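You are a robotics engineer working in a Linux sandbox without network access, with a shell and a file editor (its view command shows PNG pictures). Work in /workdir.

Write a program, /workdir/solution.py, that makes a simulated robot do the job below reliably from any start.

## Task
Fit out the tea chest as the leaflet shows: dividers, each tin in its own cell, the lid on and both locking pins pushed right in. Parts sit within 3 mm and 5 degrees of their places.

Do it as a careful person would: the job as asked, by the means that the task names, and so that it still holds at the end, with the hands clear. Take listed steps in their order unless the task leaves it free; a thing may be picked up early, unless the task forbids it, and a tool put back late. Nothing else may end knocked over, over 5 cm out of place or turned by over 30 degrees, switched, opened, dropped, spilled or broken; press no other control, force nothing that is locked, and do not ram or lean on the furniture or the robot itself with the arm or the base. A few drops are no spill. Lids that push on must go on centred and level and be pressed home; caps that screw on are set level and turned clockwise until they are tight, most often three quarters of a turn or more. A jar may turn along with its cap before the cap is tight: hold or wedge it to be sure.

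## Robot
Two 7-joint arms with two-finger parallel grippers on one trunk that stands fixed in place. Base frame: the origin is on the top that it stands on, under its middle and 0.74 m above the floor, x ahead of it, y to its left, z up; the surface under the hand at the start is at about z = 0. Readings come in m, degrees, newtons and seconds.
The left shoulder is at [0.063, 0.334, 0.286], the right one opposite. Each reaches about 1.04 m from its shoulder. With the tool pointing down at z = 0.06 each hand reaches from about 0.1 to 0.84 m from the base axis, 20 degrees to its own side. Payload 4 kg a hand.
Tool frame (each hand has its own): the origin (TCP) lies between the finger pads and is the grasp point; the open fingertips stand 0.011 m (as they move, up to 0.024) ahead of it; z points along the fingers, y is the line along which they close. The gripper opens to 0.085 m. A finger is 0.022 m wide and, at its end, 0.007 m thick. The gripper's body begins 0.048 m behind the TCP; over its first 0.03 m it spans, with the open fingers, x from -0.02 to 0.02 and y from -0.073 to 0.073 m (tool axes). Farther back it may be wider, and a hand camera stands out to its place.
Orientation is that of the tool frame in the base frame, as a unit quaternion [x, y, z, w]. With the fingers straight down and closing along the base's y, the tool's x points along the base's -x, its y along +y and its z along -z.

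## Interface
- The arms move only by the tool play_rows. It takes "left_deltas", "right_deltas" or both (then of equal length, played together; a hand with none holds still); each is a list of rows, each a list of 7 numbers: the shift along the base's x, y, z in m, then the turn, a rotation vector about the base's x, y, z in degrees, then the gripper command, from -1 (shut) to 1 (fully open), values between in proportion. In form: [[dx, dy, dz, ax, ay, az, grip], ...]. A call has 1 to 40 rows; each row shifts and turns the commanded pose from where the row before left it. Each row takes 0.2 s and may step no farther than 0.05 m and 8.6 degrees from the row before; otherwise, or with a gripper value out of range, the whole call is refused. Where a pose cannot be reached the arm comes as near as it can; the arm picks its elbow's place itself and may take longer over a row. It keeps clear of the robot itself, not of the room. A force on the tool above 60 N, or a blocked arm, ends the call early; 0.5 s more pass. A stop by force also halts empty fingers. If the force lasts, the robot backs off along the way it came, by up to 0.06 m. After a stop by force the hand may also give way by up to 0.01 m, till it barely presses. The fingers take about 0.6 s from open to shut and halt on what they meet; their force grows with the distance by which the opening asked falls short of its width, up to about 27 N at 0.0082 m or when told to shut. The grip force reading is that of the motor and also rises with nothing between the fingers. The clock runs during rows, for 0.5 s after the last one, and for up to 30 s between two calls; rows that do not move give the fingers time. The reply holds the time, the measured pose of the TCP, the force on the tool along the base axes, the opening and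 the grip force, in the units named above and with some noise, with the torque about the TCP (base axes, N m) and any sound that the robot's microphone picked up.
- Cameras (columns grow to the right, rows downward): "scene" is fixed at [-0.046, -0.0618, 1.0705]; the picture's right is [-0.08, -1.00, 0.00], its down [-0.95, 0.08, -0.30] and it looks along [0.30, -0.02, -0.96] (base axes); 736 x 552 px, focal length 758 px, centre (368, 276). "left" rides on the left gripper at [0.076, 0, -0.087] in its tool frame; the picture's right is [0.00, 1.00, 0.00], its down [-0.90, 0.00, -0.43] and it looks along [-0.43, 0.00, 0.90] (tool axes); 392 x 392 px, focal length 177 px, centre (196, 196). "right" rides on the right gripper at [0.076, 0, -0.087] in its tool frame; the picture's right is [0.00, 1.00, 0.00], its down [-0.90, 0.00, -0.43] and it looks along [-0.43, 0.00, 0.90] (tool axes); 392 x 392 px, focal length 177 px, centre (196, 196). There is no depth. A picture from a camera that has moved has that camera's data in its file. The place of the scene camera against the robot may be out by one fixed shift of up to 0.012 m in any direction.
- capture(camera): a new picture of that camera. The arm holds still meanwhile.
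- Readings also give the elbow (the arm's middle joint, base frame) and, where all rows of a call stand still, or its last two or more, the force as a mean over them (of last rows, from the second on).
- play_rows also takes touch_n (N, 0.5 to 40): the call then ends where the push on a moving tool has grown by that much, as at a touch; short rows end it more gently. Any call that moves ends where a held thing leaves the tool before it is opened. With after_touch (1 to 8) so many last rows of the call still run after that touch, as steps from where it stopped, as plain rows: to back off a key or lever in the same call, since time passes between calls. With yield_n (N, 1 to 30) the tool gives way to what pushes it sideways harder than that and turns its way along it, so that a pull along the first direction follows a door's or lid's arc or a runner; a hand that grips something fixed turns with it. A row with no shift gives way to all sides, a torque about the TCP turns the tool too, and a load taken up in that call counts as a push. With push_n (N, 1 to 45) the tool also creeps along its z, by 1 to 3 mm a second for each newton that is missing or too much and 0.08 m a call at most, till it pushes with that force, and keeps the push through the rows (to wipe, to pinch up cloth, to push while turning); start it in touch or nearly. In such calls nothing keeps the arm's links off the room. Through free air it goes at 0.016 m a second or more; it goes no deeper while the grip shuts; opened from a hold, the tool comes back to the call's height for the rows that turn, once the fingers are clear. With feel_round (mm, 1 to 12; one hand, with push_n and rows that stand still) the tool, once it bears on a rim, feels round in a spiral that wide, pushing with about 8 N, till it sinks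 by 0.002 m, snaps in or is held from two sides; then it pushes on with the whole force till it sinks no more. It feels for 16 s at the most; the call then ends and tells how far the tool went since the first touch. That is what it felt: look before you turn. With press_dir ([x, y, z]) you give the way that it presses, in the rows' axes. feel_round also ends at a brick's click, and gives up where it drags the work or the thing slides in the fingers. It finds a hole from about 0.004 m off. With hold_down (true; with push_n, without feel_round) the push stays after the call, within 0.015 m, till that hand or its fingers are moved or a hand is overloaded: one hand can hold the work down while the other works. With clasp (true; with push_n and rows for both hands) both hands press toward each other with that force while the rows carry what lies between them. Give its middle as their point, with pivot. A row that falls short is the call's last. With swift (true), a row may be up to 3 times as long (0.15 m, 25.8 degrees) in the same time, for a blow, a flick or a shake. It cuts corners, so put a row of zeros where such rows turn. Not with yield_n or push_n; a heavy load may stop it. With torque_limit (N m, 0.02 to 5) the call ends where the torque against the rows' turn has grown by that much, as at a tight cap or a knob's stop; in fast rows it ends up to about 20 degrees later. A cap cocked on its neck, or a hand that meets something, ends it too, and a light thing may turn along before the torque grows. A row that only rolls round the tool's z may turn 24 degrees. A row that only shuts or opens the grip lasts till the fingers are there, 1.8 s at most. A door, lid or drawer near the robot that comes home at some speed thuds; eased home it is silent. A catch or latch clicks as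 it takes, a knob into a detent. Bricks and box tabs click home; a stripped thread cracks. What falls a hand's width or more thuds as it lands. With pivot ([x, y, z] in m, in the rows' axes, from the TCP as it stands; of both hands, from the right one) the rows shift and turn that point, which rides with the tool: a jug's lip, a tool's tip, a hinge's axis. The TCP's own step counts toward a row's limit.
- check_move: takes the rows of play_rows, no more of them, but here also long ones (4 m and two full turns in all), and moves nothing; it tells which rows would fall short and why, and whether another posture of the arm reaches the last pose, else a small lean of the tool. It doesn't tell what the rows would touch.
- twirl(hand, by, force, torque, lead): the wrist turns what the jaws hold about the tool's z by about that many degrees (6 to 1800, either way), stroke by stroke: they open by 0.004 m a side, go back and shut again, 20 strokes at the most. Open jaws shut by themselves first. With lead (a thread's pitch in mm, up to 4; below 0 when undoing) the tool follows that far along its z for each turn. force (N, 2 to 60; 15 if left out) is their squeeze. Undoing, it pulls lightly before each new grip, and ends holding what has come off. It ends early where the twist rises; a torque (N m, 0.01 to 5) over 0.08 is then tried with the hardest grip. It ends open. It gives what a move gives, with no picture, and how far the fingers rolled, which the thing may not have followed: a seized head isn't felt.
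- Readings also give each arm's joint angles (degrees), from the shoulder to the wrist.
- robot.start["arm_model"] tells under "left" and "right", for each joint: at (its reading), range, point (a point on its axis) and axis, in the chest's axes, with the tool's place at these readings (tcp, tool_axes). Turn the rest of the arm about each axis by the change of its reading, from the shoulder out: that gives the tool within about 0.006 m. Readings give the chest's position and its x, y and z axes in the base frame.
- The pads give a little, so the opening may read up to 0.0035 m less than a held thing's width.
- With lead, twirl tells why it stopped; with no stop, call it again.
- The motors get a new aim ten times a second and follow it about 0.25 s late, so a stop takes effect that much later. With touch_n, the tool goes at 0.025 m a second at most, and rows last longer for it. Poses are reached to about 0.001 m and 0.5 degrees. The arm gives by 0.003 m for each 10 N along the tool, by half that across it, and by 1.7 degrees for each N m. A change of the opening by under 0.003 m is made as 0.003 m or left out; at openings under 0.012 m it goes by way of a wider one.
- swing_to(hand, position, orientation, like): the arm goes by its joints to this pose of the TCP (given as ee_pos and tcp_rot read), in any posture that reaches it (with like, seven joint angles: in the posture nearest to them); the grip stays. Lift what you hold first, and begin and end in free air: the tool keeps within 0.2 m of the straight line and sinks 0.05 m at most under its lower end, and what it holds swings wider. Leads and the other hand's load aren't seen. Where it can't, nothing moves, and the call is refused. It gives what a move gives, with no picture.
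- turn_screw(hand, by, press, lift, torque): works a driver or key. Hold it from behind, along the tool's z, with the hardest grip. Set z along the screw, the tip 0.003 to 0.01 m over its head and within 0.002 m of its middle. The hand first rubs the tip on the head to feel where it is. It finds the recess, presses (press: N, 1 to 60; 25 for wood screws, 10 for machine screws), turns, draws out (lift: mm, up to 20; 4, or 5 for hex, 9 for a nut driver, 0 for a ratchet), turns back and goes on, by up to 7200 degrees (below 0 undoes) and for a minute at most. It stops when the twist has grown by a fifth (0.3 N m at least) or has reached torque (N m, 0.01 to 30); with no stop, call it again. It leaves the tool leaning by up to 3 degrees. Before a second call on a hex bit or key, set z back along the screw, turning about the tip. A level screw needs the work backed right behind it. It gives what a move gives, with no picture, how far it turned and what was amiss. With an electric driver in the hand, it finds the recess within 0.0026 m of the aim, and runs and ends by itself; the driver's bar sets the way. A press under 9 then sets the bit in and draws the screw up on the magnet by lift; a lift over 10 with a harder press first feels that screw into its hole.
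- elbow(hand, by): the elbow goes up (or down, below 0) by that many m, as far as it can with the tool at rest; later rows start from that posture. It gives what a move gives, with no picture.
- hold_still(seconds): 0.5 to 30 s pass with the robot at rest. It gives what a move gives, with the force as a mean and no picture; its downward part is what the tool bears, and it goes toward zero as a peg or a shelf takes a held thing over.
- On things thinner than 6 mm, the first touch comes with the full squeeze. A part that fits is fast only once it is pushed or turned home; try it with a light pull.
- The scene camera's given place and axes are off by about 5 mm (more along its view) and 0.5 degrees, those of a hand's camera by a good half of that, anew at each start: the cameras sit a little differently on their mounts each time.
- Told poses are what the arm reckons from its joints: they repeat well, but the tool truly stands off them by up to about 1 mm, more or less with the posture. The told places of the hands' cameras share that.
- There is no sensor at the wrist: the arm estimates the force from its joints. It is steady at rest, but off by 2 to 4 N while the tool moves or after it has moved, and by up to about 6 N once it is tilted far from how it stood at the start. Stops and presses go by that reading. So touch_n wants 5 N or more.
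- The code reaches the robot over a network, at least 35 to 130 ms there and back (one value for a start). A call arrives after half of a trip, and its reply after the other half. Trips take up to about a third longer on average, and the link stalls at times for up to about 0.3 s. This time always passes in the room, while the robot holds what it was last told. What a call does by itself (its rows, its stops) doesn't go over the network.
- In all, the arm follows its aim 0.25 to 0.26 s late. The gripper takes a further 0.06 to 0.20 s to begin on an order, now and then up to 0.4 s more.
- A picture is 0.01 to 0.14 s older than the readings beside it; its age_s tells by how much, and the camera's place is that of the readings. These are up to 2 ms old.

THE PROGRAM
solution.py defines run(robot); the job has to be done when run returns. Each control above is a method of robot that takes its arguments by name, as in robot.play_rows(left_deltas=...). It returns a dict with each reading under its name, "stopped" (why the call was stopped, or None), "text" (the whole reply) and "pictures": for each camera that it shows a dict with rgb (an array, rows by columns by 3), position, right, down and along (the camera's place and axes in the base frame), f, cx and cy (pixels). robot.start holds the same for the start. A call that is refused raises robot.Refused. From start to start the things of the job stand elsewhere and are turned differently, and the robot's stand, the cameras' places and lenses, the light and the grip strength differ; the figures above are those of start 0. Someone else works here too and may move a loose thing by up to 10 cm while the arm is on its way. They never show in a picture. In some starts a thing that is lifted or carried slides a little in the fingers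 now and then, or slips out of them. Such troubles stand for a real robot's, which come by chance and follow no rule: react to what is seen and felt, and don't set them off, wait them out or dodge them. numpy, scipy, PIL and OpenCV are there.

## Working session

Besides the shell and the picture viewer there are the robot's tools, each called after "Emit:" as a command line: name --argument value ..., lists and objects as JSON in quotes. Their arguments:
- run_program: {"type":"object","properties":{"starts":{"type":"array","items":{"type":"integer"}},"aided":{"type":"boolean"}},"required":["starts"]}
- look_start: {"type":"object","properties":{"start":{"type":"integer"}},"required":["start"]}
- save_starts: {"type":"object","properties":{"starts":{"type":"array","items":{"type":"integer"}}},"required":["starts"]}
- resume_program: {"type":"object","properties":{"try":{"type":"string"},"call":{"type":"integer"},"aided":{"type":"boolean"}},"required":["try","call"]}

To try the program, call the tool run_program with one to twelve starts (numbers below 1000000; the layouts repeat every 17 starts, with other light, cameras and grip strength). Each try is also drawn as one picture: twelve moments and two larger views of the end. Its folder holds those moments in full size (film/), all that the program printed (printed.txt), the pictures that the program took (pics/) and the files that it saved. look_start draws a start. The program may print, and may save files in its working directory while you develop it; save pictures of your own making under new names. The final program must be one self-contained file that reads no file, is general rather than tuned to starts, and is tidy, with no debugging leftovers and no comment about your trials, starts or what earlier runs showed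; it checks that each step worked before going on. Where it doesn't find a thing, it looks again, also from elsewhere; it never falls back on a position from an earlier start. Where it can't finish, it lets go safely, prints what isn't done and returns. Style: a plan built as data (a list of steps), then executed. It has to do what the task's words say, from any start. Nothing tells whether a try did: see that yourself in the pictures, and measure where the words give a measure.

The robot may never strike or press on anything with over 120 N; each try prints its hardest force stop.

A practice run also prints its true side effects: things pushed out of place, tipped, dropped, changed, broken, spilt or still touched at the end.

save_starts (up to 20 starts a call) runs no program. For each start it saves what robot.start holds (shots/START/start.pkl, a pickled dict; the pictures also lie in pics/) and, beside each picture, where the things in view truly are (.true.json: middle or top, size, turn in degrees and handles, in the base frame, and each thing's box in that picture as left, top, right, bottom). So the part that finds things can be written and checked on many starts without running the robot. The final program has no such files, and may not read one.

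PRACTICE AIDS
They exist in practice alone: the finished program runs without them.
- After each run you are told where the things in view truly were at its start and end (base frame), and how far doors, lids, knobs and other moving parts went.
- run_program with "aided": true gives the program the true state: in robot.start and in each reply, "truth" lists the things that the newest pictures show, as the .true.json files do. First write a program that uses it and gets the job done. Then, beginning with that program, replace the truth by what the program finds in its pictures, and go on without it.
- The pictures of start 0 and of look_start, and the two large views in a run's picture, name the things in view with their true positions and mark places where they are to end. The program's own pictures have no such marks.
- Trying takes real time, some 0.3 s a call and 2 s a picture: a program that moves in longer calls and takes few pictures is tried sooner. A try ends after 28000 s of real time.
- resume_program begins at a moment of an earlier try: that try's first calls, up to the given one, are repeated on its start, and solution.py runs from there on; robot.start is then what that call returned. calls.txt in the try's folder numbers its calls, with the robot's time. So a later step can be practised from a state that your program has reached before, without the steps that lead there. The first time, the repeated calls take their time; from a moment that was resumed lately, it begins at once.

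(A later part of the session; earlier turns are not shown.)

```bash
cd /workdir && cat src/h_bench.py
```

```text
# ---------------------------------------------------------------- looking at the bench

# The room as seen from the chest, and the areas in which the two things at the back of the table are sought.
WALLS = [block((400, -900, -100), (600, 900, 1500)), block((-900, -800, -100), (900, -595, 1500))]
OFF_THE_TABLE = [block((-1500, -900, -100), (-385, 1500, 0)), block((-1500, 590, -100), (900, 1500, 0))]
WORK_AREA = np.array([(-0.37, -0.57), (0.33, 0.58)])
LEAFLET_AREA = np.array([(0.165, -0.13), (0.22, 0.17)])
STAND_AREA = np.array([(0.22, -0.49), (0.35, -0.3)])
CLUTTER = block((-2, -2, -1), (2, 2, CLUTTER_TOP), 1)
TABLE = block((-2, -2, -1), (2, 2, 0), 1)
MAT_TOP = MAT_HEIGHT * MM
PLATE = patch(14, [(-78.5, z) for z in (16, 19, 22)], -EY)[:, :3] @ turn(EZ, 90)

BEARINGS = np.array([EZ] + [turn(EZ, azimuth) @ turn(EY, slant) @ EZ for slant in (18, 35, 50, 65)
                            for azimuth in range(0, 360, 30)])
SPOTS = np.array([(0, -0.25), (0.4, -0.2), (-0.4, -0.2), (0, -0.55), (0, 0.05)])
SPOT_COSTS = np.array([0, 0.3, 0.3, 0.3, 0.3])
CAMERA_TURNS = np.array([[[aimed(-bearing) @ turn(EZ, roll) @ aimed([*spot, 1]).T for roll in range(0, 360, 30)]
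                          for spot in SPOTS] for bearing in BEARINGS])


def degrees_from(direction):
    return np.degrees(np.arccos(np.clip(BEARINGS @ unit(direction), -1, 1)))


def unlike(views, point):
    """A cost for each bearing that is close to one of these views."""
    return sum((np.maximum(0, 48 - degrees_from(view.bearing(point))) / 8 for view in views), np.zeros(len(BEARINGS)))


def edge_on(part, views):
    """A cost for each bearing that shows a flat part by its edge, or by the same face as one of these views."""
    normal = part.T[:3, :3] @ part.kind.face
    facing = BEARINGS @ normal
    shown = [facing * (view.bearing(part.middle) @ normal) > 0 for view in views]
    return 8 * np.maximum(0, 0.4 - np.abs(facing)) + 2 * np.sum(shown, 0)


def doubt(points, decoys):
    """Halves the credit of each point for every time that a closer look found nothing there."""
    return 0.5 ** sum(np.linalg.norm((points - decoy)[..., :2], axis=-1) < 0.03 for decoy in decoys)


def grid(lo, hi, step):
    x, y = np.meshgrid(*(np.arange(a, b, step) for a, b in zip(lo, hi)))
    return np.c_[x.ravel(), y.ravel(), np.zeros(x.size)]


class Bench:
    """The arms, their cameras and what they have seen."""

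    def __init__(self, robot):
        self.robot = robot
        readings = {key: value for key, value in robot.start.items() if key.startswith(HANDS)}
        self.arms = [Arm(robot, name, readings) for name in HANDS]
        self.cameras = {arm: Camera(inv(arm.T) @ told_pose(robot.start["pictures"][arm.name])) for arm in self.arms}
        self.chest = Part(Step("chest", THE_CHEST, "walnut", np.eye(4)))
        self.parts = [Part(step) for step in PLAN]
        self.lid = next(part for part in self.parts if part.kind is THE_LID)
        self.furniture = [block((450, -900, 0), (900, 900, 280))]
        self.backdrop, self.bystanders, self.fixtures, self.mats = [], [], [], []
        self.area = np.array([(0.0, -0.6), (0.6, 0.6)])
        self.lifted = set()  # the colours of parts that may have fallen on top of something
        self.surveys = 0

    def other(self, arm):
        return self.arms[1 - self.arms.index(arm)]

    def by_distance(self, point):
        return sorted(self.arms, key=lambda arm: abs(arm.chain.shoulder[1] - point[1]))

    def things(self, *left_out):
        return [box for part in [self.chest, *self.parts] if part not in left_out for box in part.boxes]

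    def walls(self, arm, parked=False):
        """All that an arm's links must miss; the other arm counts as it stands, or as parked."""
        other = self.other(arm)
        return self.furniture + MAST + other.body(other.parked if parked else other.q, other.gap)

    # ---- getting about

    def travel(self, arm, q):
        held = [part for part in self.parts if part.carrier is arm]
        return arm.travel(q, self.walls(arm), self.things(*held) + [CLUTTER])

    def park(self, arm):
        """Takes an arm out of the way; where there is no route, it first goes back the way it came."""
        if np.abs(arm.q - arm.parked).max() < 8:
            return
        arm.rise()
        for earlier in arm.trail[::-1]:
            if self.travel(arm, arm.parked):
                return
            self.travel(arm, earlier)
        raise Setback(f"the {arm.name} arm finds no way out")

    def capture(self, arm):
        picture = self.robot.capture(camera=arm.name)["pictures"][arm.name]
        other = self.other(arm)
        blockers = self.backdrop + MAST + other.body(other.q, other.gap) + arm.links(arm.q)
        return View(picture, self.cameras[arm], arm.T, arm.gap, blockers)

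    def look(self, arm, point, reach, costs, subject=None, spot_costs=SPOT_COSTS):
        """Pictures a point from about so far, along the cheapest clear bearing. None if the arm cannot."""
        if arm.opening < FULL_GAP:
            arm.rise()
            arm.set_gap(FULL_GAP)
        walls = self.walls(arm)
        eyes = point + np.multiply.outer(reach * np.array([1, 1.3]), BEARINGS)
        marks = point + np.vstack([np.zeros(3), CORNERS[1::2] * 12 * MM])
        marks = np.broadcast_to(marks[:, None, None], (len(marks), *eyes.shape))
        costs = costs + 5 * hidden(marks, eyes, walls + arm.column + self.things(subject)).mean(0) + [[0], [0.8]]
        poses = pose(eyes[:, :, None, None], CAMERA_TURNS) @ inv(self.cameras[arm].mount)
        costs = (costs[..., None, None] + spot_costs[:, None]).repeat(poses.shape[3], -1).ravel()
        poses = poses.reshape(-1, 4, 4)
        costs = costs + tilt(poses) / 45 + apart(arm.T, poses)[1] / 250
        costs[lowest(poses, arm.balls()[::4]) < CRUISE] = np.inf
        order = np.argsort(costs)[:np.isfinite(costs).sum()]
        for batch in np.array_split(order, 1 + len(order) // 250)[:8]:
            q, awkward = arm.postures(poses[batch, None], walls)
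            total = costs[batch] + awkward + arm.effort(q)
            clear = (i for i in np.argsort(total)[:np.isfinite(total).sum()]
                     if room_for(poses[batch[i]], arm.balls(), walls + self.things() + arm.column) > 0.018)
            for i in islice(clear, 4):
                if self.travel(arm, arm.chain.settle(q[i], poses[batch[i]])[0]):
                    return self.capture(arm)
        return None

    def screened(self, part, reach):
        """A cost for each bearing from which other things hide some of a part."""
        box, eyes = part.boxes[0], part.middle + reach * BEARINGS
        corners = np.broadcast_to(apply(box.T, 0.9 * CORNERS * box.half)[:, None], (len(CORNERS), *eyes.shape))
        return 4 * hidden(corners, eyes, self.things(part)).mean(0)

    def look_with_either(self, arms, point, reach, costs, subject=None):
        for arm in arms:
            self.park(self.other(arm))
            view = self.look(arm, point, reach, costs, subject)
            if view:
                return view
        return None

    # ---- telling things in pictures

    def sights(self, part, views):
        return [Sight(view, part.colour, self.things(part)) for view in views]

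    def seeds(self, part, sights, area, count, decoys):
        """The likeliest places of a part's middle, each with the height of what it would lie on."""
        girth = part.shape.girth
        ground = table = grid(*area, np.clip(0.6 * girth, 4 * MM, 15 * MM))
        for below, top in ((self.chest, CHEST_RIM - 4), (self.lid, LID_HEIGHT)):
            if part.colour in self.lifted and below is not part and below.boxes:
                over = distance(Box(below.T, np.array([0.1, 0.115, 1])), table) < 0
                ground = np.vstack([ground, table[over] + (below.T[2, 3] + top * MM) * EZ])
        points = np.vstack([ground + height * EZ for height in part.kind.heights])
        free = least_distance(self.things(part) + self.backdrop + MAST, points) > min(0.7 * girth, 0.012)
        points = np.c_[points, np.tile(ground[:, 2], len(part.kind.heights))][free]
        if part.colour == "white":
            scores = votes(sights, [dark_print(sight) for sight in sights], points[:, :3], 0.6 * girth)
        else:
            scores = votes(sights, [sight.likeness for sight in sights], points[:, :3], girth)
        return peaks(points, scores * doubt(points[:, :3], decoys), max(1.7 * girth, 0.02), count)

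    def merit(self, part, found, sights):
        """How well a fit is borne out by its edges, its colour and its print."""
        merit = found.support * np.sqrt(filled(part.shape, found.T, sights))
        if part.kind is TEA_TIN:
            merit *= min(1.0, (0.25 if part.colour == "white" else 0.6) + 2 * abs(lettering(found.T, sights)))
        return merit

    def rested(self, part, found, sights):
        """A fit set square on what lies under it, unless the pictures clearly speak against that."""
        shape = part.shape
        T = settled(shape, found.T, max(9, part.kind.slack))
        surface = apply(T, np.vstack([shape.edges.points, shape.hull[:, :3]]))
        foot = surface[surface[:, 2] < surface[:, 2].min() + 0.2 * MM]
        foot = np.c_[0.8 * foot + 0.2 * foot.mean(0), np.zeros(len(foot))]
        drops = np.arange(-4, 7, 0.2) * MM
        free = room_for(raised(np.eye(4), -drops), foot, self.things(part) + self.fixtures + self.mats + [TABLE]) > 0
        if np.abs(T[2, :3]).max() < 0.9999 or free.all() or not free[0]:
            return found
        poses = scattered(raised(T, -drops[free.argmin()]), 2 * MM)
        level = fit(shape, poses, sights, SEARCH[3:], prior_along(T[:3, :3], FLAT))[0]
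        return level if weight(level) > 0.75 * weight(found) - 15 else found

    def refine(self, part, poses, sights):
        """The best fit that grows from some poses, or None if it is another part or clashes with one."""
        shape, kind = part.shape, part.kind
        stages = SEARCH[2:] if kind is LOCKING_PIN else SEARCH
        first = fit(shape, poses, sights, stages, kind.freedom)[0]
        poses = first.T @ kind.lookalikes
        found = max(first, fit(shape, poses, sights, SEARCH[2:], kind.freedom)[0], key=weight)
        if kind.rival and weight(fit(kind.rival, poses, sights, SEARCH[2:], kind.freedom)[0]) > weight(found):
            return None
        if kind.racked_height:
            racked = fit(shape, scattered(levelled(found.T, kind.racked_height), shape.girth / 2), sights, SEARCH[2:], FLAT)[0]
            found = racked if weight(racked) > 0.7 * weight(found) else found
        found = self.rested(part, found, sights)
        T = found.T
        if kind.way_up and kind.way_up(T, sights) < 0:
            T = T @ pose(R=turn(EX, 180))
        core = apply(T, shape.core)
        clashes = least_distance(self.things(part) + MAST, core).min() < -1 * MM
        if clashes or least_distance(self.bystanders, core * (1, 1, 0)).max() < 0:
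            return None
        return found._replace(T=settled(shape, T, kind.slack))

    def recognise(self, part, views, area, count, least, decoys=()):
        """Seeks a part in an area of the table. Its pose, or None if nothing has the least merit."""
        sights = self.sights(part, views)
        as_it_came = part.kind.holder and not self.fixtures
        shape = part.shape._replace(rests=part.shape.rests[:1]) if as_it_came else part.shape
        starts = [guesses(shape, seed, seed[3]) for seed in self.seeds(part, sights, area, count, decoys)]
        if part.boxes:
            starts.insert(0, np.vstack([part.T[None], guesses(shape, part.middle, 0.0)]))
        best = None
        for poses in starts:
            found = self.refine(part, poses, sights)
            if not found:
                continue
            enough = min(1.0, found.seen / (24000 * part.shape.girth))
            merit = self.merit(part, found, sights) * enough * doubt(found.T[:3, 3], decoys)
            if merit > least:
                best, least = found.T, merit
            if best is not None and least > SURE:
                break
        return best

    def around(self, part):
        return np.clip(part.middle[:2] + [[-0.15], [0.15]], *self.area)

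    def track(self, part, views, stages=POLISH, freedom=LOOSE):
        """Fits a part where it is believed to be. Returns the fit and its merit."""
        sights = self.sights(part, views)
        found = fit(part.shape, part.T, sights, stages, np.minimum(freedom, part.kind.freedom))[0]
        return found, self.merit(part, found, sights)

    def measure(self, part, views):
        """Corrects what is believed of a part by a little."""
        found = self.rested(part, self.track(part, views)[0], self.sights(part, views))
        part.believe(settled(part.shape, found.T, part.kind.slack), part.carrier)

    # ---- the chest

    def find_chest(self):
        """Finds the chest from high up, and with it the walls and the room that the leaflet may take."""
        for arm in self.arms:
            x, _, z = arm.T[:3, 3]
            arm.shift(max(0, 0.36 - z) * EZ, step=0.04)
            arm.shift(min(0, 0.4 - x) * EX, step=0.04)
        views = [self.capture(arm) for arm in self.arms]
        for y in (0, 0.15, -0.15, 0.35, -0.35):
            point = np.array([0.27, y, 0.03])
            view = self.look_with_either(self.by_distance(point), point, 0.42, degrees_from(EZ) / 10)
            views = views[-3:] + [view] if view else views
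            T = self.recognise(self.chest, views, self.area, 4, 0.2)
            if T is not None:
                break
        else:
            raise Setback("the chest is nowhere to be seen")
        self.chest.believe(levelled(nearest(T @ CHEST.symmetries, np.eye(4)), 0))
        origin = pose(self.chest.T[:3, 3])
        self.area = WORK_AREA + origin[:2, 3]
        self.furniture = moved(origin, WALLS)
        for y in LEAFLET_AREA[:, 1]:
            self.furniture += moved(origin @ pose((LEAFLET_AREA[0, 0], y, 0)), LEAFLET.solids)

    def circle_chest(self, arm, start):
        """Views from all round the chest, which show it in different parts of the picture."""
        views = []
        for i, azimuth in enumerate(range(start, start + 360, 45)):
            bearing = turn(EZ, arm.side * azimuth) @ turn(EY, (18, 40)[i % 2]) @ EZ
            spot_costs = 2.0 * (np.arange(len(SPOTS)) != (1, 0, 2, 3)[i % 4])
            views.append(self.look(arm, self.chest.middle, 0.21, degrees_from(bearing) / 12, self.chest, spot_costs))
        return [view for view in views if view]

    def calibrate(self, arm):
        """Learns how a camera sits on its hand from views all round the chest, and finds the chest's front."""
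        self.park(self.other(arm))
        for start in (0, 30, 60):
            self.cameras[arm].correction = np.eye(4)
            views = self.circle_chest(arm, start)
            if len(views) > 3:
                self.follow_chest(views[-2:])
                T, support = calibrate(self.cameras[arm], CHEST, self.chest.T, self.sights(self.chest, views))
                if support > 0.3:
                    break
        else:
            raise Setback("the views of the chest do not agree")
        ways = levelled(T, 0) @ CHEST.symmetries
        brass = [colour_share("brass", apply(T, PLATE), -T[:3, 0], views) for T in ways]
        self.chest.believe(ways[int(brass[1] > brass[0] + 0.4)])
        return views

    def follow_chest(self, views):
        """Brings the chest's place up to date, if these views show enough of it."""
        chest, lid = self.chest, self.lid
        shape, own = (SHUT_CHEST, [chest, lid]) if lid.carrier is chest else (CHEST, [chest])
        sights = [Sight(view, chest.colour, self.things(*own)) for view in views]
        found = fit(shape, chest.T, sights, SEARCH[3:], FLAT)[0]
        if found.seen < 150:
            return
        shifted = fit(shape, scattered(chest.T, 4 * MM), sights, SEARCH[3:], FLAT)[0]
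        if weight(shifted) > 1.25 * max(weight(found), 20):
            found = shifted
        if found.support < 0.2:
            turns = [turn(EZ, heading(chest.T) + yaw) for yaw in range(-45, 46, 15)]
            others = self.things(chest, *[part for part in self.parts if part.carrier is chest])
            found = fit(shape, pose(grid(*self.around(chest), 0.025)[:, None], turns),
                        [Sight(view, chest.colour, others) for view in views], SEARCH, FLAT)[0]
        if found.support > 0.2:
            chest.believe(levelled(found.T, 0))

    # ---- what stands about

    def find_level(self, shape, colour, area, yaws, views):
        """Seeks a large thing that stands flat on the table. Its boxes, or none."""
        poses = pose(grid(*area, 0.022)[:, None], [turn(EZ, yaw) for yaw in yaws])
        found = fit(shape, poses, [Sight(view, colour, self.things()) for view in views], SEARCH, FLAT)[0]
        return moved(found.T, shape.solids) if found.support > 0.18 else []

    def find_bystander(self, shape, colour, area, views):
        """Finds a thing at the back of the table, with more views from other sides until it shows."""
        area = area + self.chest.T[:2, 3]
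        middle = np.r_[area.mean(0), 0.03]
        for azimuth in (180, 130, 230):
            costs = degrees_from(turn(EZ, azimuth) @ turn(EY, 35) @ EZ) / 15
            views = views + [self.look_with_either(self.by_distance(middle), middle, 0.28, costs)]
            boxes = self.find_level(shape, colour, area, (-10, 0, 10), [view for view in views if view])
            if boxes:
                return boxes
        return []

    def find_furniture(self, views):
        """Finds the leaflet and the cruet stand, and with them all that is not to be searched."""
        origin = pose(self.chest.T[:3, 3])
        stand = self.find_bystander(CRUET_STAND, "white", STAND_AREA, views)
        leaflet = self.find_bystander(LEAFLET, "walnut", LEAFLET_AREA, views)
        if leaflet:
            self.furniture = moved(origin, WALLS) + leaflet[:1]
        feet = [Box(pose(arm.chain.shoulder * (1, 1, 0)), np.array([0.06, 0.06, 0.004])) for arm in self.arms]
        self.bystanders = leaflet[1:] + stand
        self.backdrop = self.furniture + self.bystanders + moved(origin, OFF_THE_TABLE) + feet

    def find_mats(self, views):
        """The mats on either side of the chest, as boxes."""
        points = grid(*self.area, 0.015) + MAT_TOP * EZ
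        green = points[shown_share(points, [Sight(view, "mat", self.things()) for view in views]) > 0.5]
        mats = []
        for side in (1, -1):
            own = green[side * (green[:, 1] - self.chest.T[1, 3]) > 0, :2]
            if len(own) > 40:
                middle = np.percentile(own, (3, 97), axis=0).mean(0)
                mats += self.find_level(MAT, "mat", (middle - 0.044, middle + 0.05), range(0, 180, 15), views)
        return mats

    # ---- the loose parts

    def survey(self, wanted=None, known=None):
        """Looks over the whole table, each time from other places, and seeks the loose parts anew."""
        (x0, y0), (x1, y1) = self.area
        bearing = turn(EZ, 130 * self.surveys) @ turn(EY, 25 * bool(self.surveys)) @ EZ
        self.surveys += 1
        views = []
        for arm in self.arms:
            self.park(self.other(arm))
            for along, out in ((0.65, 0.2), (0.65, 0.62), (0.45, 0.75), (0.25, 0.62), (0.25, 0.2)):
                point = np.array([x0 + along * (x1 - x0), (y0 + y1 + arm.side * out * (y1 - y0)) / 2, 0.03])
                views.append(self.look(arm, point, 0.31, degrees_from(bearing) / 15))
        views = [view for view in views if view]
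        self.follow_chest(views)
        loose = {part: part.T for part in self.parts if part.carrier is None and part is not known}
        for part in loose:
            part.believe(None)
        for part in sorted(loose, key=lambda part: (part.colour in ("white", "ivory"), -part.shape.girth)):
            count, least = (24, 0.06) if part is wanted else (14, 0.11)
            part.believe(loose[part])
            part.believe(self.recognise(part, views, self.area, count, least, part.decoys))
        self.mats = self.find_mats(views) or self.mats

    def take_stock(self):
        """Finds the chest and the parts, and notes the racks and cradles in which these stand."""
        self.find_chest()
        self.find_furniture([view for arm in self.arms for view in self.calibrate(arm)])
        while self.surveys < 3 and not all(part.boxes for part in self.parts):
            self.survey()
        self.fixtures = self.bystanders + [box for part in self.parts if part.boxes for box in
                                           moved(levelled(part.T, part.kind.racked_height), part.kind.holder)]

    def let_fall(self, part):
        """Takes a part that has left the fingers to lie on the first thing below it."""
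        poses = raised(part.T, -np.linspace(0, lowest(part.T, part.shape.hull), 30))
        landed = room_for(poses, part.shape.hull, self.things(part) + [TABLE]) < MM
        part.believe(poses[landed.argmax()])

    def openness(self, part, points):
        """The ground under some points, how far that is from a mat's edge, and how far from other things."""
        outside = least_distance([Box(mat.T, mat.half + EZ) for mat in self.mats], points)
        ground = points * (1, 1, 0) + np.outer(outside < 0, MAT_TOP * EZ)
        others = self.things(part) + self.fixtures + self.backdrop + MAST
        return ground, np.abs(outside), least_distance(others, ground + 0.015 * EZ)

    def locate(self, part):
        """Looks at a part from near by, until views from different sides agree. Returns those views."""
        views = []
        for _ in range(10):
            if not part.boxes:
                self.survey(part)
                views = []
                if not part.boxes:
                    raise Setback("it is nowhere to be seen")
            middle = part.middle
            reach = 0.15 + 0.7 * np.abs(part.shape.hull[:, :2]).max() + 0.02 * (part.kind is TEA_TIN)
            costs = unlike(views, middle) + edge_on(part, views[-1:]) + self.screened(part, reach)
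            if part.kind is TEA_TIN and len(views) > 1:
                costs += np.minimum(*(degrees_from(s * part.T[:3, 2]) for s in (1, -1))) / 20
            view = self.look_with_either(self.by_distance(middle), middle, reach, costs, part)
            views = views[-2:] + [view] if view else views
            if view and len(views) < 2:
                continue
            if view and np.linalg.norm(middle - self.chest.middle) < 0.16:
                self.follow_chest(views)
            T = self.recognise(part, views, self.around(part), 4, 0.15) if view else None
            if T is None:
                if len(views) > 2 or not view:
                    part.decoys.append(middle)
                    part.believe(None)
                continue
            part.believe(T)
            views = [view for view in views if self.bears_out(view, part)] if self.bears_out(views[-1], part) else []
            if np.linalg.norm(part.middle - middle) < 0.04 and self.enough(part, views):
                self.refresh(part, views)
                return views
        raise Setback("no two views of it agree")

    def enough(self, part, views):
        """Whether views that agree on a part are enough: three are, and two if they show it clearly."""
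        if len(views) != 2:
            return len(views) > 2
        if part.kind is TEA_TIN:
            return lettering(part.T, self.sights(part, views)) > 0.12
        return self.track(part, views)[1] > 0.25

    def bears_out(self, view, part, if_hidden=False):
        found, merit = self.track(part, [view], POLISH[2:], HARDLY_TURNED)
        if found.seen < 5000 * part.shape.girth and merit < 0.09:
            return if_hidden
        shift = apply(found.T, part.shape.middle) - part.middle
        return merit > 0.09 and np.linalg.norm(np.cross(shift, view.bearing(part.middle))) < 4 * MM

    def refresh(self, subject, views):
        """Checks that the neighbours of a part still are where they were."""
        for part in self.parts:
            if part is subject or part.carrier or not part.boxes or np.linalg.norm(part.middle - subject.middle) > 0.2:
                continue
            found, merit = self.track(part, views)
            if merit < 0.13 and found.seen > 100:
                T = self.recognise(part, views, self.around(part), 3, 0.17)
                part.believe(part.T if T is None else T)
```

```bash
cd /workdir && cat src/i_choose.py
```

```text
# ---------------------------------------------------------------- choosing arm, grip and goal

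# A target at home is in the chest's frame. With an onward move, the target is where the other hand takes over.
# With an opening of zero the part is not lifted but dragged to the target.
Move = namedtuple("Move", "cost arm grip opening target home drop onward", defaults=(0.0, None))
Option = namedtuple("Option", "cost q size", defaults=(np.inf, None, 0.0))
APPROACH = 0.04
LET_GO = 10 * MM
SELF_CLEARANCE = 9 * MM
MEETING_POINTS = ((0.3, 0, 0.18), (0.36, 0, 0.22))


def cheapest(moves):
    return min((move for move in moves if np.isfinite(move.cost)), key=lambda move: move.cost, default=None)


def to_cruise(T, balls, least=0.0):
    return raised(T, max(least, CRUISE - lowest(T, balls)))


def load_balls(part, held):
    """A part that is held at a pose, as balls in the tool frame."""
    return np.c_[apply(held, part.shape.hull[:, :3]), part.shape.hull[:, 3]]


def with_load(part, held, gap):
    return np.vstack([hand_balls(gap), load_balls(part, held)])


def pick_track(part, T, grip, opening):
    """Tool poses for a part at T: over it, just short of it, at it, and with it lifted."""
    grasp = T @ grip.T
    near = grasp @ pose(-APPROACH * EZ)
    return np.array([to_cruise(near, hand_balls(opening)), near, grasp,
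                     to_cruise(grasp, with_load(part, inv(grip.T), grip.width), 0.06)])


def backing(T):
    """A tool pose and the one to which the hand backs away from it."""
    return T @ pose(np.outer([0, -0.06], EZ))


def way_out(part, target, home):
    return target[:3, :3] @ part.kind.way_out if home else EZ


def place_track(part, held, width, target, home):
    """Tool poses with a part in the hand: over its target, ready for the last stroke, and there."""
    goal = target @ inv(held)
    ready = pose(way_out(part, target, home) * part.kind.stroke) @ goal
    return np.array([to_cruise(ready, with_load(part, held, width)), ready, goal])


def rough_grips(part):
    """Grips from above that suit a part's outline as it lies, whatever its faces. They serve to move it aside.

    A grip that is not square to the part turns it as the fingers shut, which is harmless only with a pin.
    """
    surface = apply(part.T, part.shape.edges.points) / MM
    closings = [(unit(axis * (1, 1, 0)), 0) for axis in part.T[:3, :3].T if abs(axis[2]) < 0.72]
    if part.kind is LOCKING_PIN:
        closings += [(turn(EZ, yaw) @ closings[0][0], 2) for yaw in (30, 60, -30, -60)]
    grips = []
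    for (closing, cost), offset, lean in product(closings, np.linspace(-1, 1, 9), (0, 12, -12, 25, -25, 40, -40)):
        along, approach = np.cross(closing, EZ), leaning(closing, lean)
        centre = part.middle / MM + offset * (np.ptp(surface @ along) / 2 + 2) * along
        x, y, z = np.array([np.cross(closing, approach), closing, approach]) @ (surface - centre).T
        y, z = y[np.abs(x) < 11], z[np.abs(x) < 11]
        if len(y) > 3 and 4 < np.ptp(y) < 70:
            tip, width = centre + closing * (y.min() + y.max()) / 2 + approach * min(z.max(), 8), np.ptp(y)
            for grip in pinches(tip, closing, approach, width, cost + width / 25 + 1.5 * abs(offset), True, width - 3):
                T = raised(grip.T, max(0, (surface[:, 2].min() + 1) * MM - lowest(grip.T, hand_balls(grip.width))))
                if between_pads(apply(inv(T), surface * MM), grip.width) > grip.width - 1.2 * MM:
                    grips.append(grip._replace(T=inv(part.T) @ T))
    return grips


def between_pads(points, gap):
    """How wide the stretch of some points in the tool frame is that lies well inside the pads."""
    across = points[(np.abs(points[:, 0]) < 9.2 * MM) & (points[:, 2] < fingertip(gap) - 1.8 * MM), 1]
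    return np.ptp(across) if len(across) else 0.0


def drag_track(T, shift):
    """Poses of the shut fingers as they come down to T and then slide along."""
    return np.array([to_cruise(T, hand_balls(0), 0.05), *pose(np.outer(np.linspace(0, 1, 6), shift)) @ T])


def meeting_poses(giver, first, second):
    """Poses of a part in the air between the arms at which each of two grips leans toward its own arm."""
    if abs(first.T[:3, 2] @ second.T[:3, 2]) > 0.95:
        return []
    sides = [(0, giver.side, 1), (0, -giver.side, 1)]
    R = Rotation.align_vectors(sides, [-first.T[:3, 2], -second.T[:3, 2]])[0].as_matrix()
    return [pose(point, turn(EZ, yaw) @ R) for point in MEETING_POINTS for yaw in (0, 30, -30)]


class Chooser:
    """Weighs the ways of taking one part as it lies now.

    Grips that have failed count against it. With a squeeze, the fingers may come that much nearer to racks and mats.
    """

    def __init__(self, bench, part, failed=(), squeeze=0.0):
        self.bench, self.part, self.failed = bench, part, failed
        self.fixtures, self.mats = ([Box(box.T, box.half - (squeeze, squeeze, 0)) for box in boxes]
                                    for boxes in (bench.fixtures, bench.mats))
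        self.walls = {arm: bench.walls(arm, parked=True) for arm in bench.arms}
        self.picks = {}

    @staticmethod
    def follow(arm, track, gap, walls):
        """How awkward a track is for an arm, and the posture to begin it in."""
        q, cost = arm.postures(track[None], walls)
        room = room_for(track, hand_balls(gap), walls + arm.column).min() if np.isfinite(cost[0]) else 0
        return Option(cost[0] + max(0, 0.02 - room) / 0.006, q[0]) if room > SELF_CLEARANCE else Option()

    def picking(self, arm, grip):
        """The option of taking the part so; its size is the opening to come with."""
        key = arm, grip.T.tobytes()
        if key not in self.picks:
            option = self.weigh_pick(arm, grip)
            self.picks[key] = option._replace(cost=option.cost + self.penalty(arm, grip))
        return self.picks[key]

    def penalty(self, arm, grip):
        """A cost that grows fast with the failures of a like grip, by either hand and either way round."""
        either_way = self.part.T @ grip.T @ pose(R=[LEVEL, HALF_TURN])
        misses = [apart(either_way, tried) for _, tried in self.failed]
        alike = sum(length.min() < 0.008 and angle.min() < 14 for length, angle in misses)
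        return 1.2 * alike ** 2 + 0.6 * sum(used is arm for used, _ in self.failed)

    def weigh_pick(self, arm, grip):
        part, options = self.part, [Option()]
        for i, extra in enumerate(part.kind.openings):
            opening = min(grip.width + extra, FULL_GAP)
            room = self.finger_room(grip, opening)
            if room > 2 * MM:
                cost, q, _ = self.follow(arm, pick_track(part, part.T, grip, opening), opening, self.walls[arm])
                options.append(Option(cost + 0.3 * i + max(0, 7 * MM - room) / (3 * MM), q, opening))
                if room > 7 * MM:
                    break
        return min(options, key=lambda option: option.cost)

    def finger_room(self, grip, opening):
        """The least clearance of the hand as it comes to the part, shuts on it and lifts it."""
        bench, part = self.bench, self.part
        grasp, shut = part.T @ grip.T, hand_balls(grip.width)
        others = bench.things(*[other for other in bench.parts if other.name == part.name])
        if grip.by_feel:
            grasp, ground = raised(grasp, 1.8 * MM), others + self.fixtures + self.mats + [TABLE]
            if min(room_for(grasp, balls, ground) for balls in (shut, hand_balls(opening))) < 2 * MM:
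                return 0.0
        elif lowest(grasp, shut) < MAT_TOP + MM:
            return 0.0
        coming = room_for(grasp @ pose(np.outer([0, -0.012, -0.025, -0.04], EZ)), hand_balls(opening),
                          others + part.boxes + self.fixtures)
        return min(coming.min(), room_for(raised(grasp, np.array([0.015, 0.035])), shut, others).min() + 3 * MM)

    def placing(self, arm, grip, target, home):
        """The option of setting the part down so; its size is how far above the goal the fingers have room to open."""
        part = self.part
        target = self.bench.chest.T @ target if home else target
        track = place_track(part, inv(grip.T), grip.width, target, home)
        kept_up = linkage_balls(round(grip.width / MM)) if grip.by_feel else hand_balls(grip.width)
        if not home and lowest(track[2], kept_up) < MAT_TOP + MM:
            return Option()
        cost, q, _ = self.follow(arm, track, grip.width + LET_GO, self.walls[arm])
        if np.isfinite(cost):
            things = self.bench.things(part)
            for drop in np.arange(0, 23 if home and part.kind is TEA_TIN else 1, 2) * MM:
                poses = pose(np.outer(drop + np.array([0, 0.012, 0.03]), way_out(part, target, home))) @ track[2]
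                if all(room_for(poses, hand_balls(gap), things).min() > MM for gap in (grip.width + LET_GO, grip.width)):
                    return Option(cost + (drop > 0) + drop / (6 * MM), q, drop)
        return Option()

    def lean_costs(self, grips, targets, home):
        """What it costs that the fingers lean: for each grip as it is taken, and at each target."""
        tools = np.array([grip.T for grip in grips])
        taken = tilt(self.part.T @ tools)
        placed = tilt((self.bench.chest.T @ targets if home else targets)[None] @ tools[:, None])
        return (np.where(taken > 78, np.inf, [grip.cost for grip in grips] + (taken / 40) ** 2 + taken / 100),
                np.where(placed > (35 if home else 78), np.inf, (placed / (20 if home else 45)) ** 2 + placed / 100))

    def best(self, grips, targets, costs, home):
        """The cheapest move to any of the targets, or None."""
        if not (len(grips) and len(targets)):
            return None
        taken, placed = self.lean_costs(grips, targets, home)
        bounds, best = taken[:, None] + placed + costs, None
        for i, j in zip(*np.unravel_index(np.argsort(bounds, None)[:np.isfinite(bounds).sum()], bounds.shape)):
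            if best and bounds[i, j] + (0.8 if home else 2.0) > best.cost:
                break
            for arm in self.bench.arms:
                pick = self.picking(arm, grips[i])
                place = self.placing(arm, grips[i], targets[j], home) if np.isfinite(pick.cost) else Option()
                if np.isfinite(place.cost):
                    cost = bounds[i, j] + pick.cost + place.cost + 0.4 * arm.effort(place.q, pick.q)
                    if not best or cost < best.cost:
                        best = Move(cost, arm, grips[i], pick.size, targets[j], home, place.size)
        return best

    # ---- by way of the table

    def spare_spots(self):
        """Free flat spots near the chest that both arms reach well, the best first."""
        bench, part = self.bench, self.part
        spots, to_edge, room = bench.openness(part, grid(*bench.area, 0.015))
        room = np.where(to_edge > 0.048, room - np.abs(part.shape.hull[:, :2]).max(), 0)
        reach = np.array([np.linalg.norm((spots - arm.chain.shoulder)[:, :2], axis=1) for arm in bench.arms])
        scores = (4 + 15 * np.minimum(room, 0.05) - 3 * np.abs(np.clip(reach, 0.34, 0.65) - reach).sum(0)
                  - 2 * np.linalg.norm(spots - bench.chest.middle, axis=1))
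        return peaks(spots, np.where((room > 0.012) & (spots[:, 0] > 0.05), scores, 0), 0.08, 6)

    def places(self, rests):
        """Poses of the part on the spare spots, turned every way."""
        rests = raised(rests, -lowest(rests, self.part.shape.hull))
        return np.array([pose(spot, turn(EZ, yaw)) @ rest
                         for spot in self.spare_spots() for yaw in range(0, 360, 45) for rest in rests])

    def refuge(self):
        """Where the hand that holds the part can set it down with the fingers about straight down; or None."""
        part, arm = self.part, self.part.carrier
        square = settled(part.shape, pose(R=downward(0)) @ part.local, 55)
        grip = Grip(inv(part.local), arm.gap, 0, True, 0)
        move = cheapest(Move(self.placing(arm, grip, T, False).cost + i / 40, arm, grip, arm.gap, T, False)
                        for i, T in enumerate(self.places(pose(R=[square[:3, :3]]))))
        return move.target if move else None

    def aside(self, grips, rests, most=np.inf):
        """The cheapest move to a spare spot, counting how hard it would be to take the part from there."""
        places = self.places(rests)
        return self.best(grips, places, np.minimum([self.regrip_cost(T) for T in places], most), False)

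    def regrip_cost(self, T):
        """The cost of taking the part from a pose, by a grip from which it can then be set upright."""
        part = copy(self.part)
        part.believe(T)
        later = Chooser(self.bench, part)
        grips = sorted(part.kind.grips, key=lambda grip: grip.cost)
        tools = np.array([grip.T for grip in grips])
        worst = np.maximum(tilt(T @ tools), tilt(tools))
        return min(later.picking(arm, grips[i]).cost for i in np.flatnonzero(worst < worst.min() + 1)[:2]
                   for arm in self.bench.arms)

    def upright_aside(self):
        return self.aside(self.part.kind.grips, self.part.shape.rests[:1])

    def lying_aside(self):
        shape = self.part.shape
        lying = [rest @ way for rest in shape.rests if abs(rest[2, 2]) < 0.01 for way in shape.symmetries]
        return self.aside(self.part.kind.grips, np.array(lying)) if self.part.kind is TEA_TIN else None

    def roughly_aside(self):
        """Aside as the part lies; but a pin that stands on its head is set down aslant, to fall on its side."""
        part = self.part
        on_its_head = part.kind is LOCKING_PIN and abs(part.T[2, 0]) > 0.7
        return self.aside(rough_grips(part), pose(R=[turn(EY, 35) if on_its_head else part.T[:3, :3]]), 3)

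    def hemmed_in(self, shifts):
        """A cost for how little room the part would leave the fingers and the arms after each shift."""
        ends = apply(self.part.T, np.outer([-0.052, 0.052], EX)) + shifts[:, None]
        _, to_edge, room = self.bench.openness(self.part, ends.reshape(-1, 3))
        lack = np.maximum(0, 0.055 - np.minimum(to_edge + 5 * MM, room)).reshape(-1, 2)
        return 150 * lack.min(1) + 40 * lack.max(1) + 25 * np.maximum(0, 0.15 - ends[..., 0].mean(1))

    def slides(self):
        """Shifts that leave the part less hemmed in, with their costs, the best first.

        It may brush along other things, but must part from a rack, which it could hook and pull along.
        """
        bench, part = self.bench, self.part
        obstacles = bench.things(part) + bench.mats + bench.backdrop + MAST
        surface = np.c_[apply(part.T, part.shape.edges.points) + 2 * MM * EZ, np.zeros(len(part.shape.edges.points))]
        lengths = np.arange(1, 51) * 6 * MM
        least = min(0.0, room_for(np.eye(4), surface, obstacles)) - 2 * MM
        off_rack = np.minimum(3 * MM, room_for(np.eye(4), surface, bench.fixtures) - MM + lengths / 4)
        shifts = [np.zeros(3)]
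        for angle in np.r_[heading(bench.chest.T) + np.arange(0, 360, 10), heading(part.T) + np.array([0, 180])]:
            way = np.outer(lengths, turn(EZ, angle) @ EX)
            free = (room_for(pose(way), surface, obstacles) > least) & (room_for(pose(way), surface, bench.fixtures) > off_rack)
            shifts += list(way[np.minimum.accumulate(free)][2::3])
        hemmed = self.hemmed_in(np.array(shifts))
        costs = hemmed + 8 * np.linalg.norm(shifts, axis=1)
        return [(costs[i], shifts[i]) for i in np.argsort(costs) if hemmed[i] < hemmed[0] - 0.3]

    def dragging(self):
        """The cheapest way to slide a flat part into the open under the shut fingertips, or None."""
        bench, part = self.bench, self.part
        things, moves = bench.things(part) + bench.fixtures, []
        for cost, shift in self.slides()[:36:2]:
            cost += 6 * part.T[2, 2] ** 2
            for along, yaw, lean in product((0, -0.035, 0.035), range(0, 360, 45), (0, 15)):
                R = downward(heading(part.T) + yaw) @ turn(EY, -lean)
                T = pose(apply(part.T, along * EX) - fingertip(0) * R[:, 2], R)
                track = drag_track(raised(T, (3 + lean / 5) * MM), shift)
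                if room_for(track, hand_balls(0), things).min() > 3 * MM:
                    grip = Grip(inv(part.T) @ track[1], 0.0, cost + 30 * abs(along) + lean / 15, True, 0.0)
                    moves += [Move(grip.cost + self.follow(arm, track, 0, self.walls[arm]).cost + self.penalty(arm, grip),
                                   arm, grip, 0.0, pose(shift) @ part.T, False) for arm in bench.arms]
            if cheapest(moves):
                break
        return cheapest(moves)

    # ---- by way of the other hand

    def by_handover(self, targets):
        """The cheapest way for one hand to take the part and offer it to the other, which fits it. Or None."""
        kind, moves = self.part.kind, []
        taken = self.lean_costs(kind.passing_grips, targets, True)[0]
        placed = self.lean_costs(kind.grips, targets, True)[1]
        for giver in self.bench.arms:
            taker, firsts, seconds = self.bench.other(giver), [], []
            for i in np.flatnonzero(np.isfinite(taken)):
                pick = self.picking(giver, kind.passing_grips[i])
                firsts.append(Move(taken[i] + pick.cost, giver, kind.passing_grips[i], pick.size, None, False))
            for i, j in np.argwhere(np.isfinite(placed)):
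                grip = kind.grips[i]
                cost = grip.cost + placed[i, j] + self.placing(taker, grip, targets[j], True).cost
                seconds.append(Move(cost, taker, grip, grip.width + kind.openings[0], targets[j], True))
            for first, second in product(*(sorted(some, key=lambda move: move.cost)[:4] for some in (firsts, seconds))):
                if np.isfinite(first.cost + second.cost):
                    moves += [first._replace(cost=self.meeting_cost(first, second, T), target=T, onward=second)
                              for T in meeting_poses(giver, first.grip, second.grip)]
        return cheapest(moves)

    def meeting_cost(self, first, second, T):
        giving = self.follow(first.arm, backing(T @ first.grip.T), first.opening, self.walls[first.arm])
        if not np.isfinite(giving.cost):
            return np.inf
        walls = self.bench.furniture + MAST + first.arm.body(giving.q, first.opening)
        taking = self.follow(second.arm, pick_track(self.part, T, second.grip, second.opening)[:3], second.opening, walls)
        return first.cost + giving.cost + taking.cost + second.cost

    def choose(self):
        """Straight into the chest if that is sound; else by a change of grip. None if no grip reaches it."""
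        kind = self.part.kind
        targets = self.part.place @ kind.shape.symmetries
        ways = [(0, lambda: self.best(kind.grips, targets, 0, True)),
                (3, lambda: self.by_handover(targets) if kind.passing_grips else self.upright_aside()),
                (7, self.dragging if kind.passing_grips else self.lying_aside), (9, self.roughly_aside)]
        best, least = None, np.inf
        for detour, way in ways:
            move = way() if least > detour + 4.5 else None
            if move and move.cost + detour < least:
                best, least = move, move.cost + detour
        return best
```

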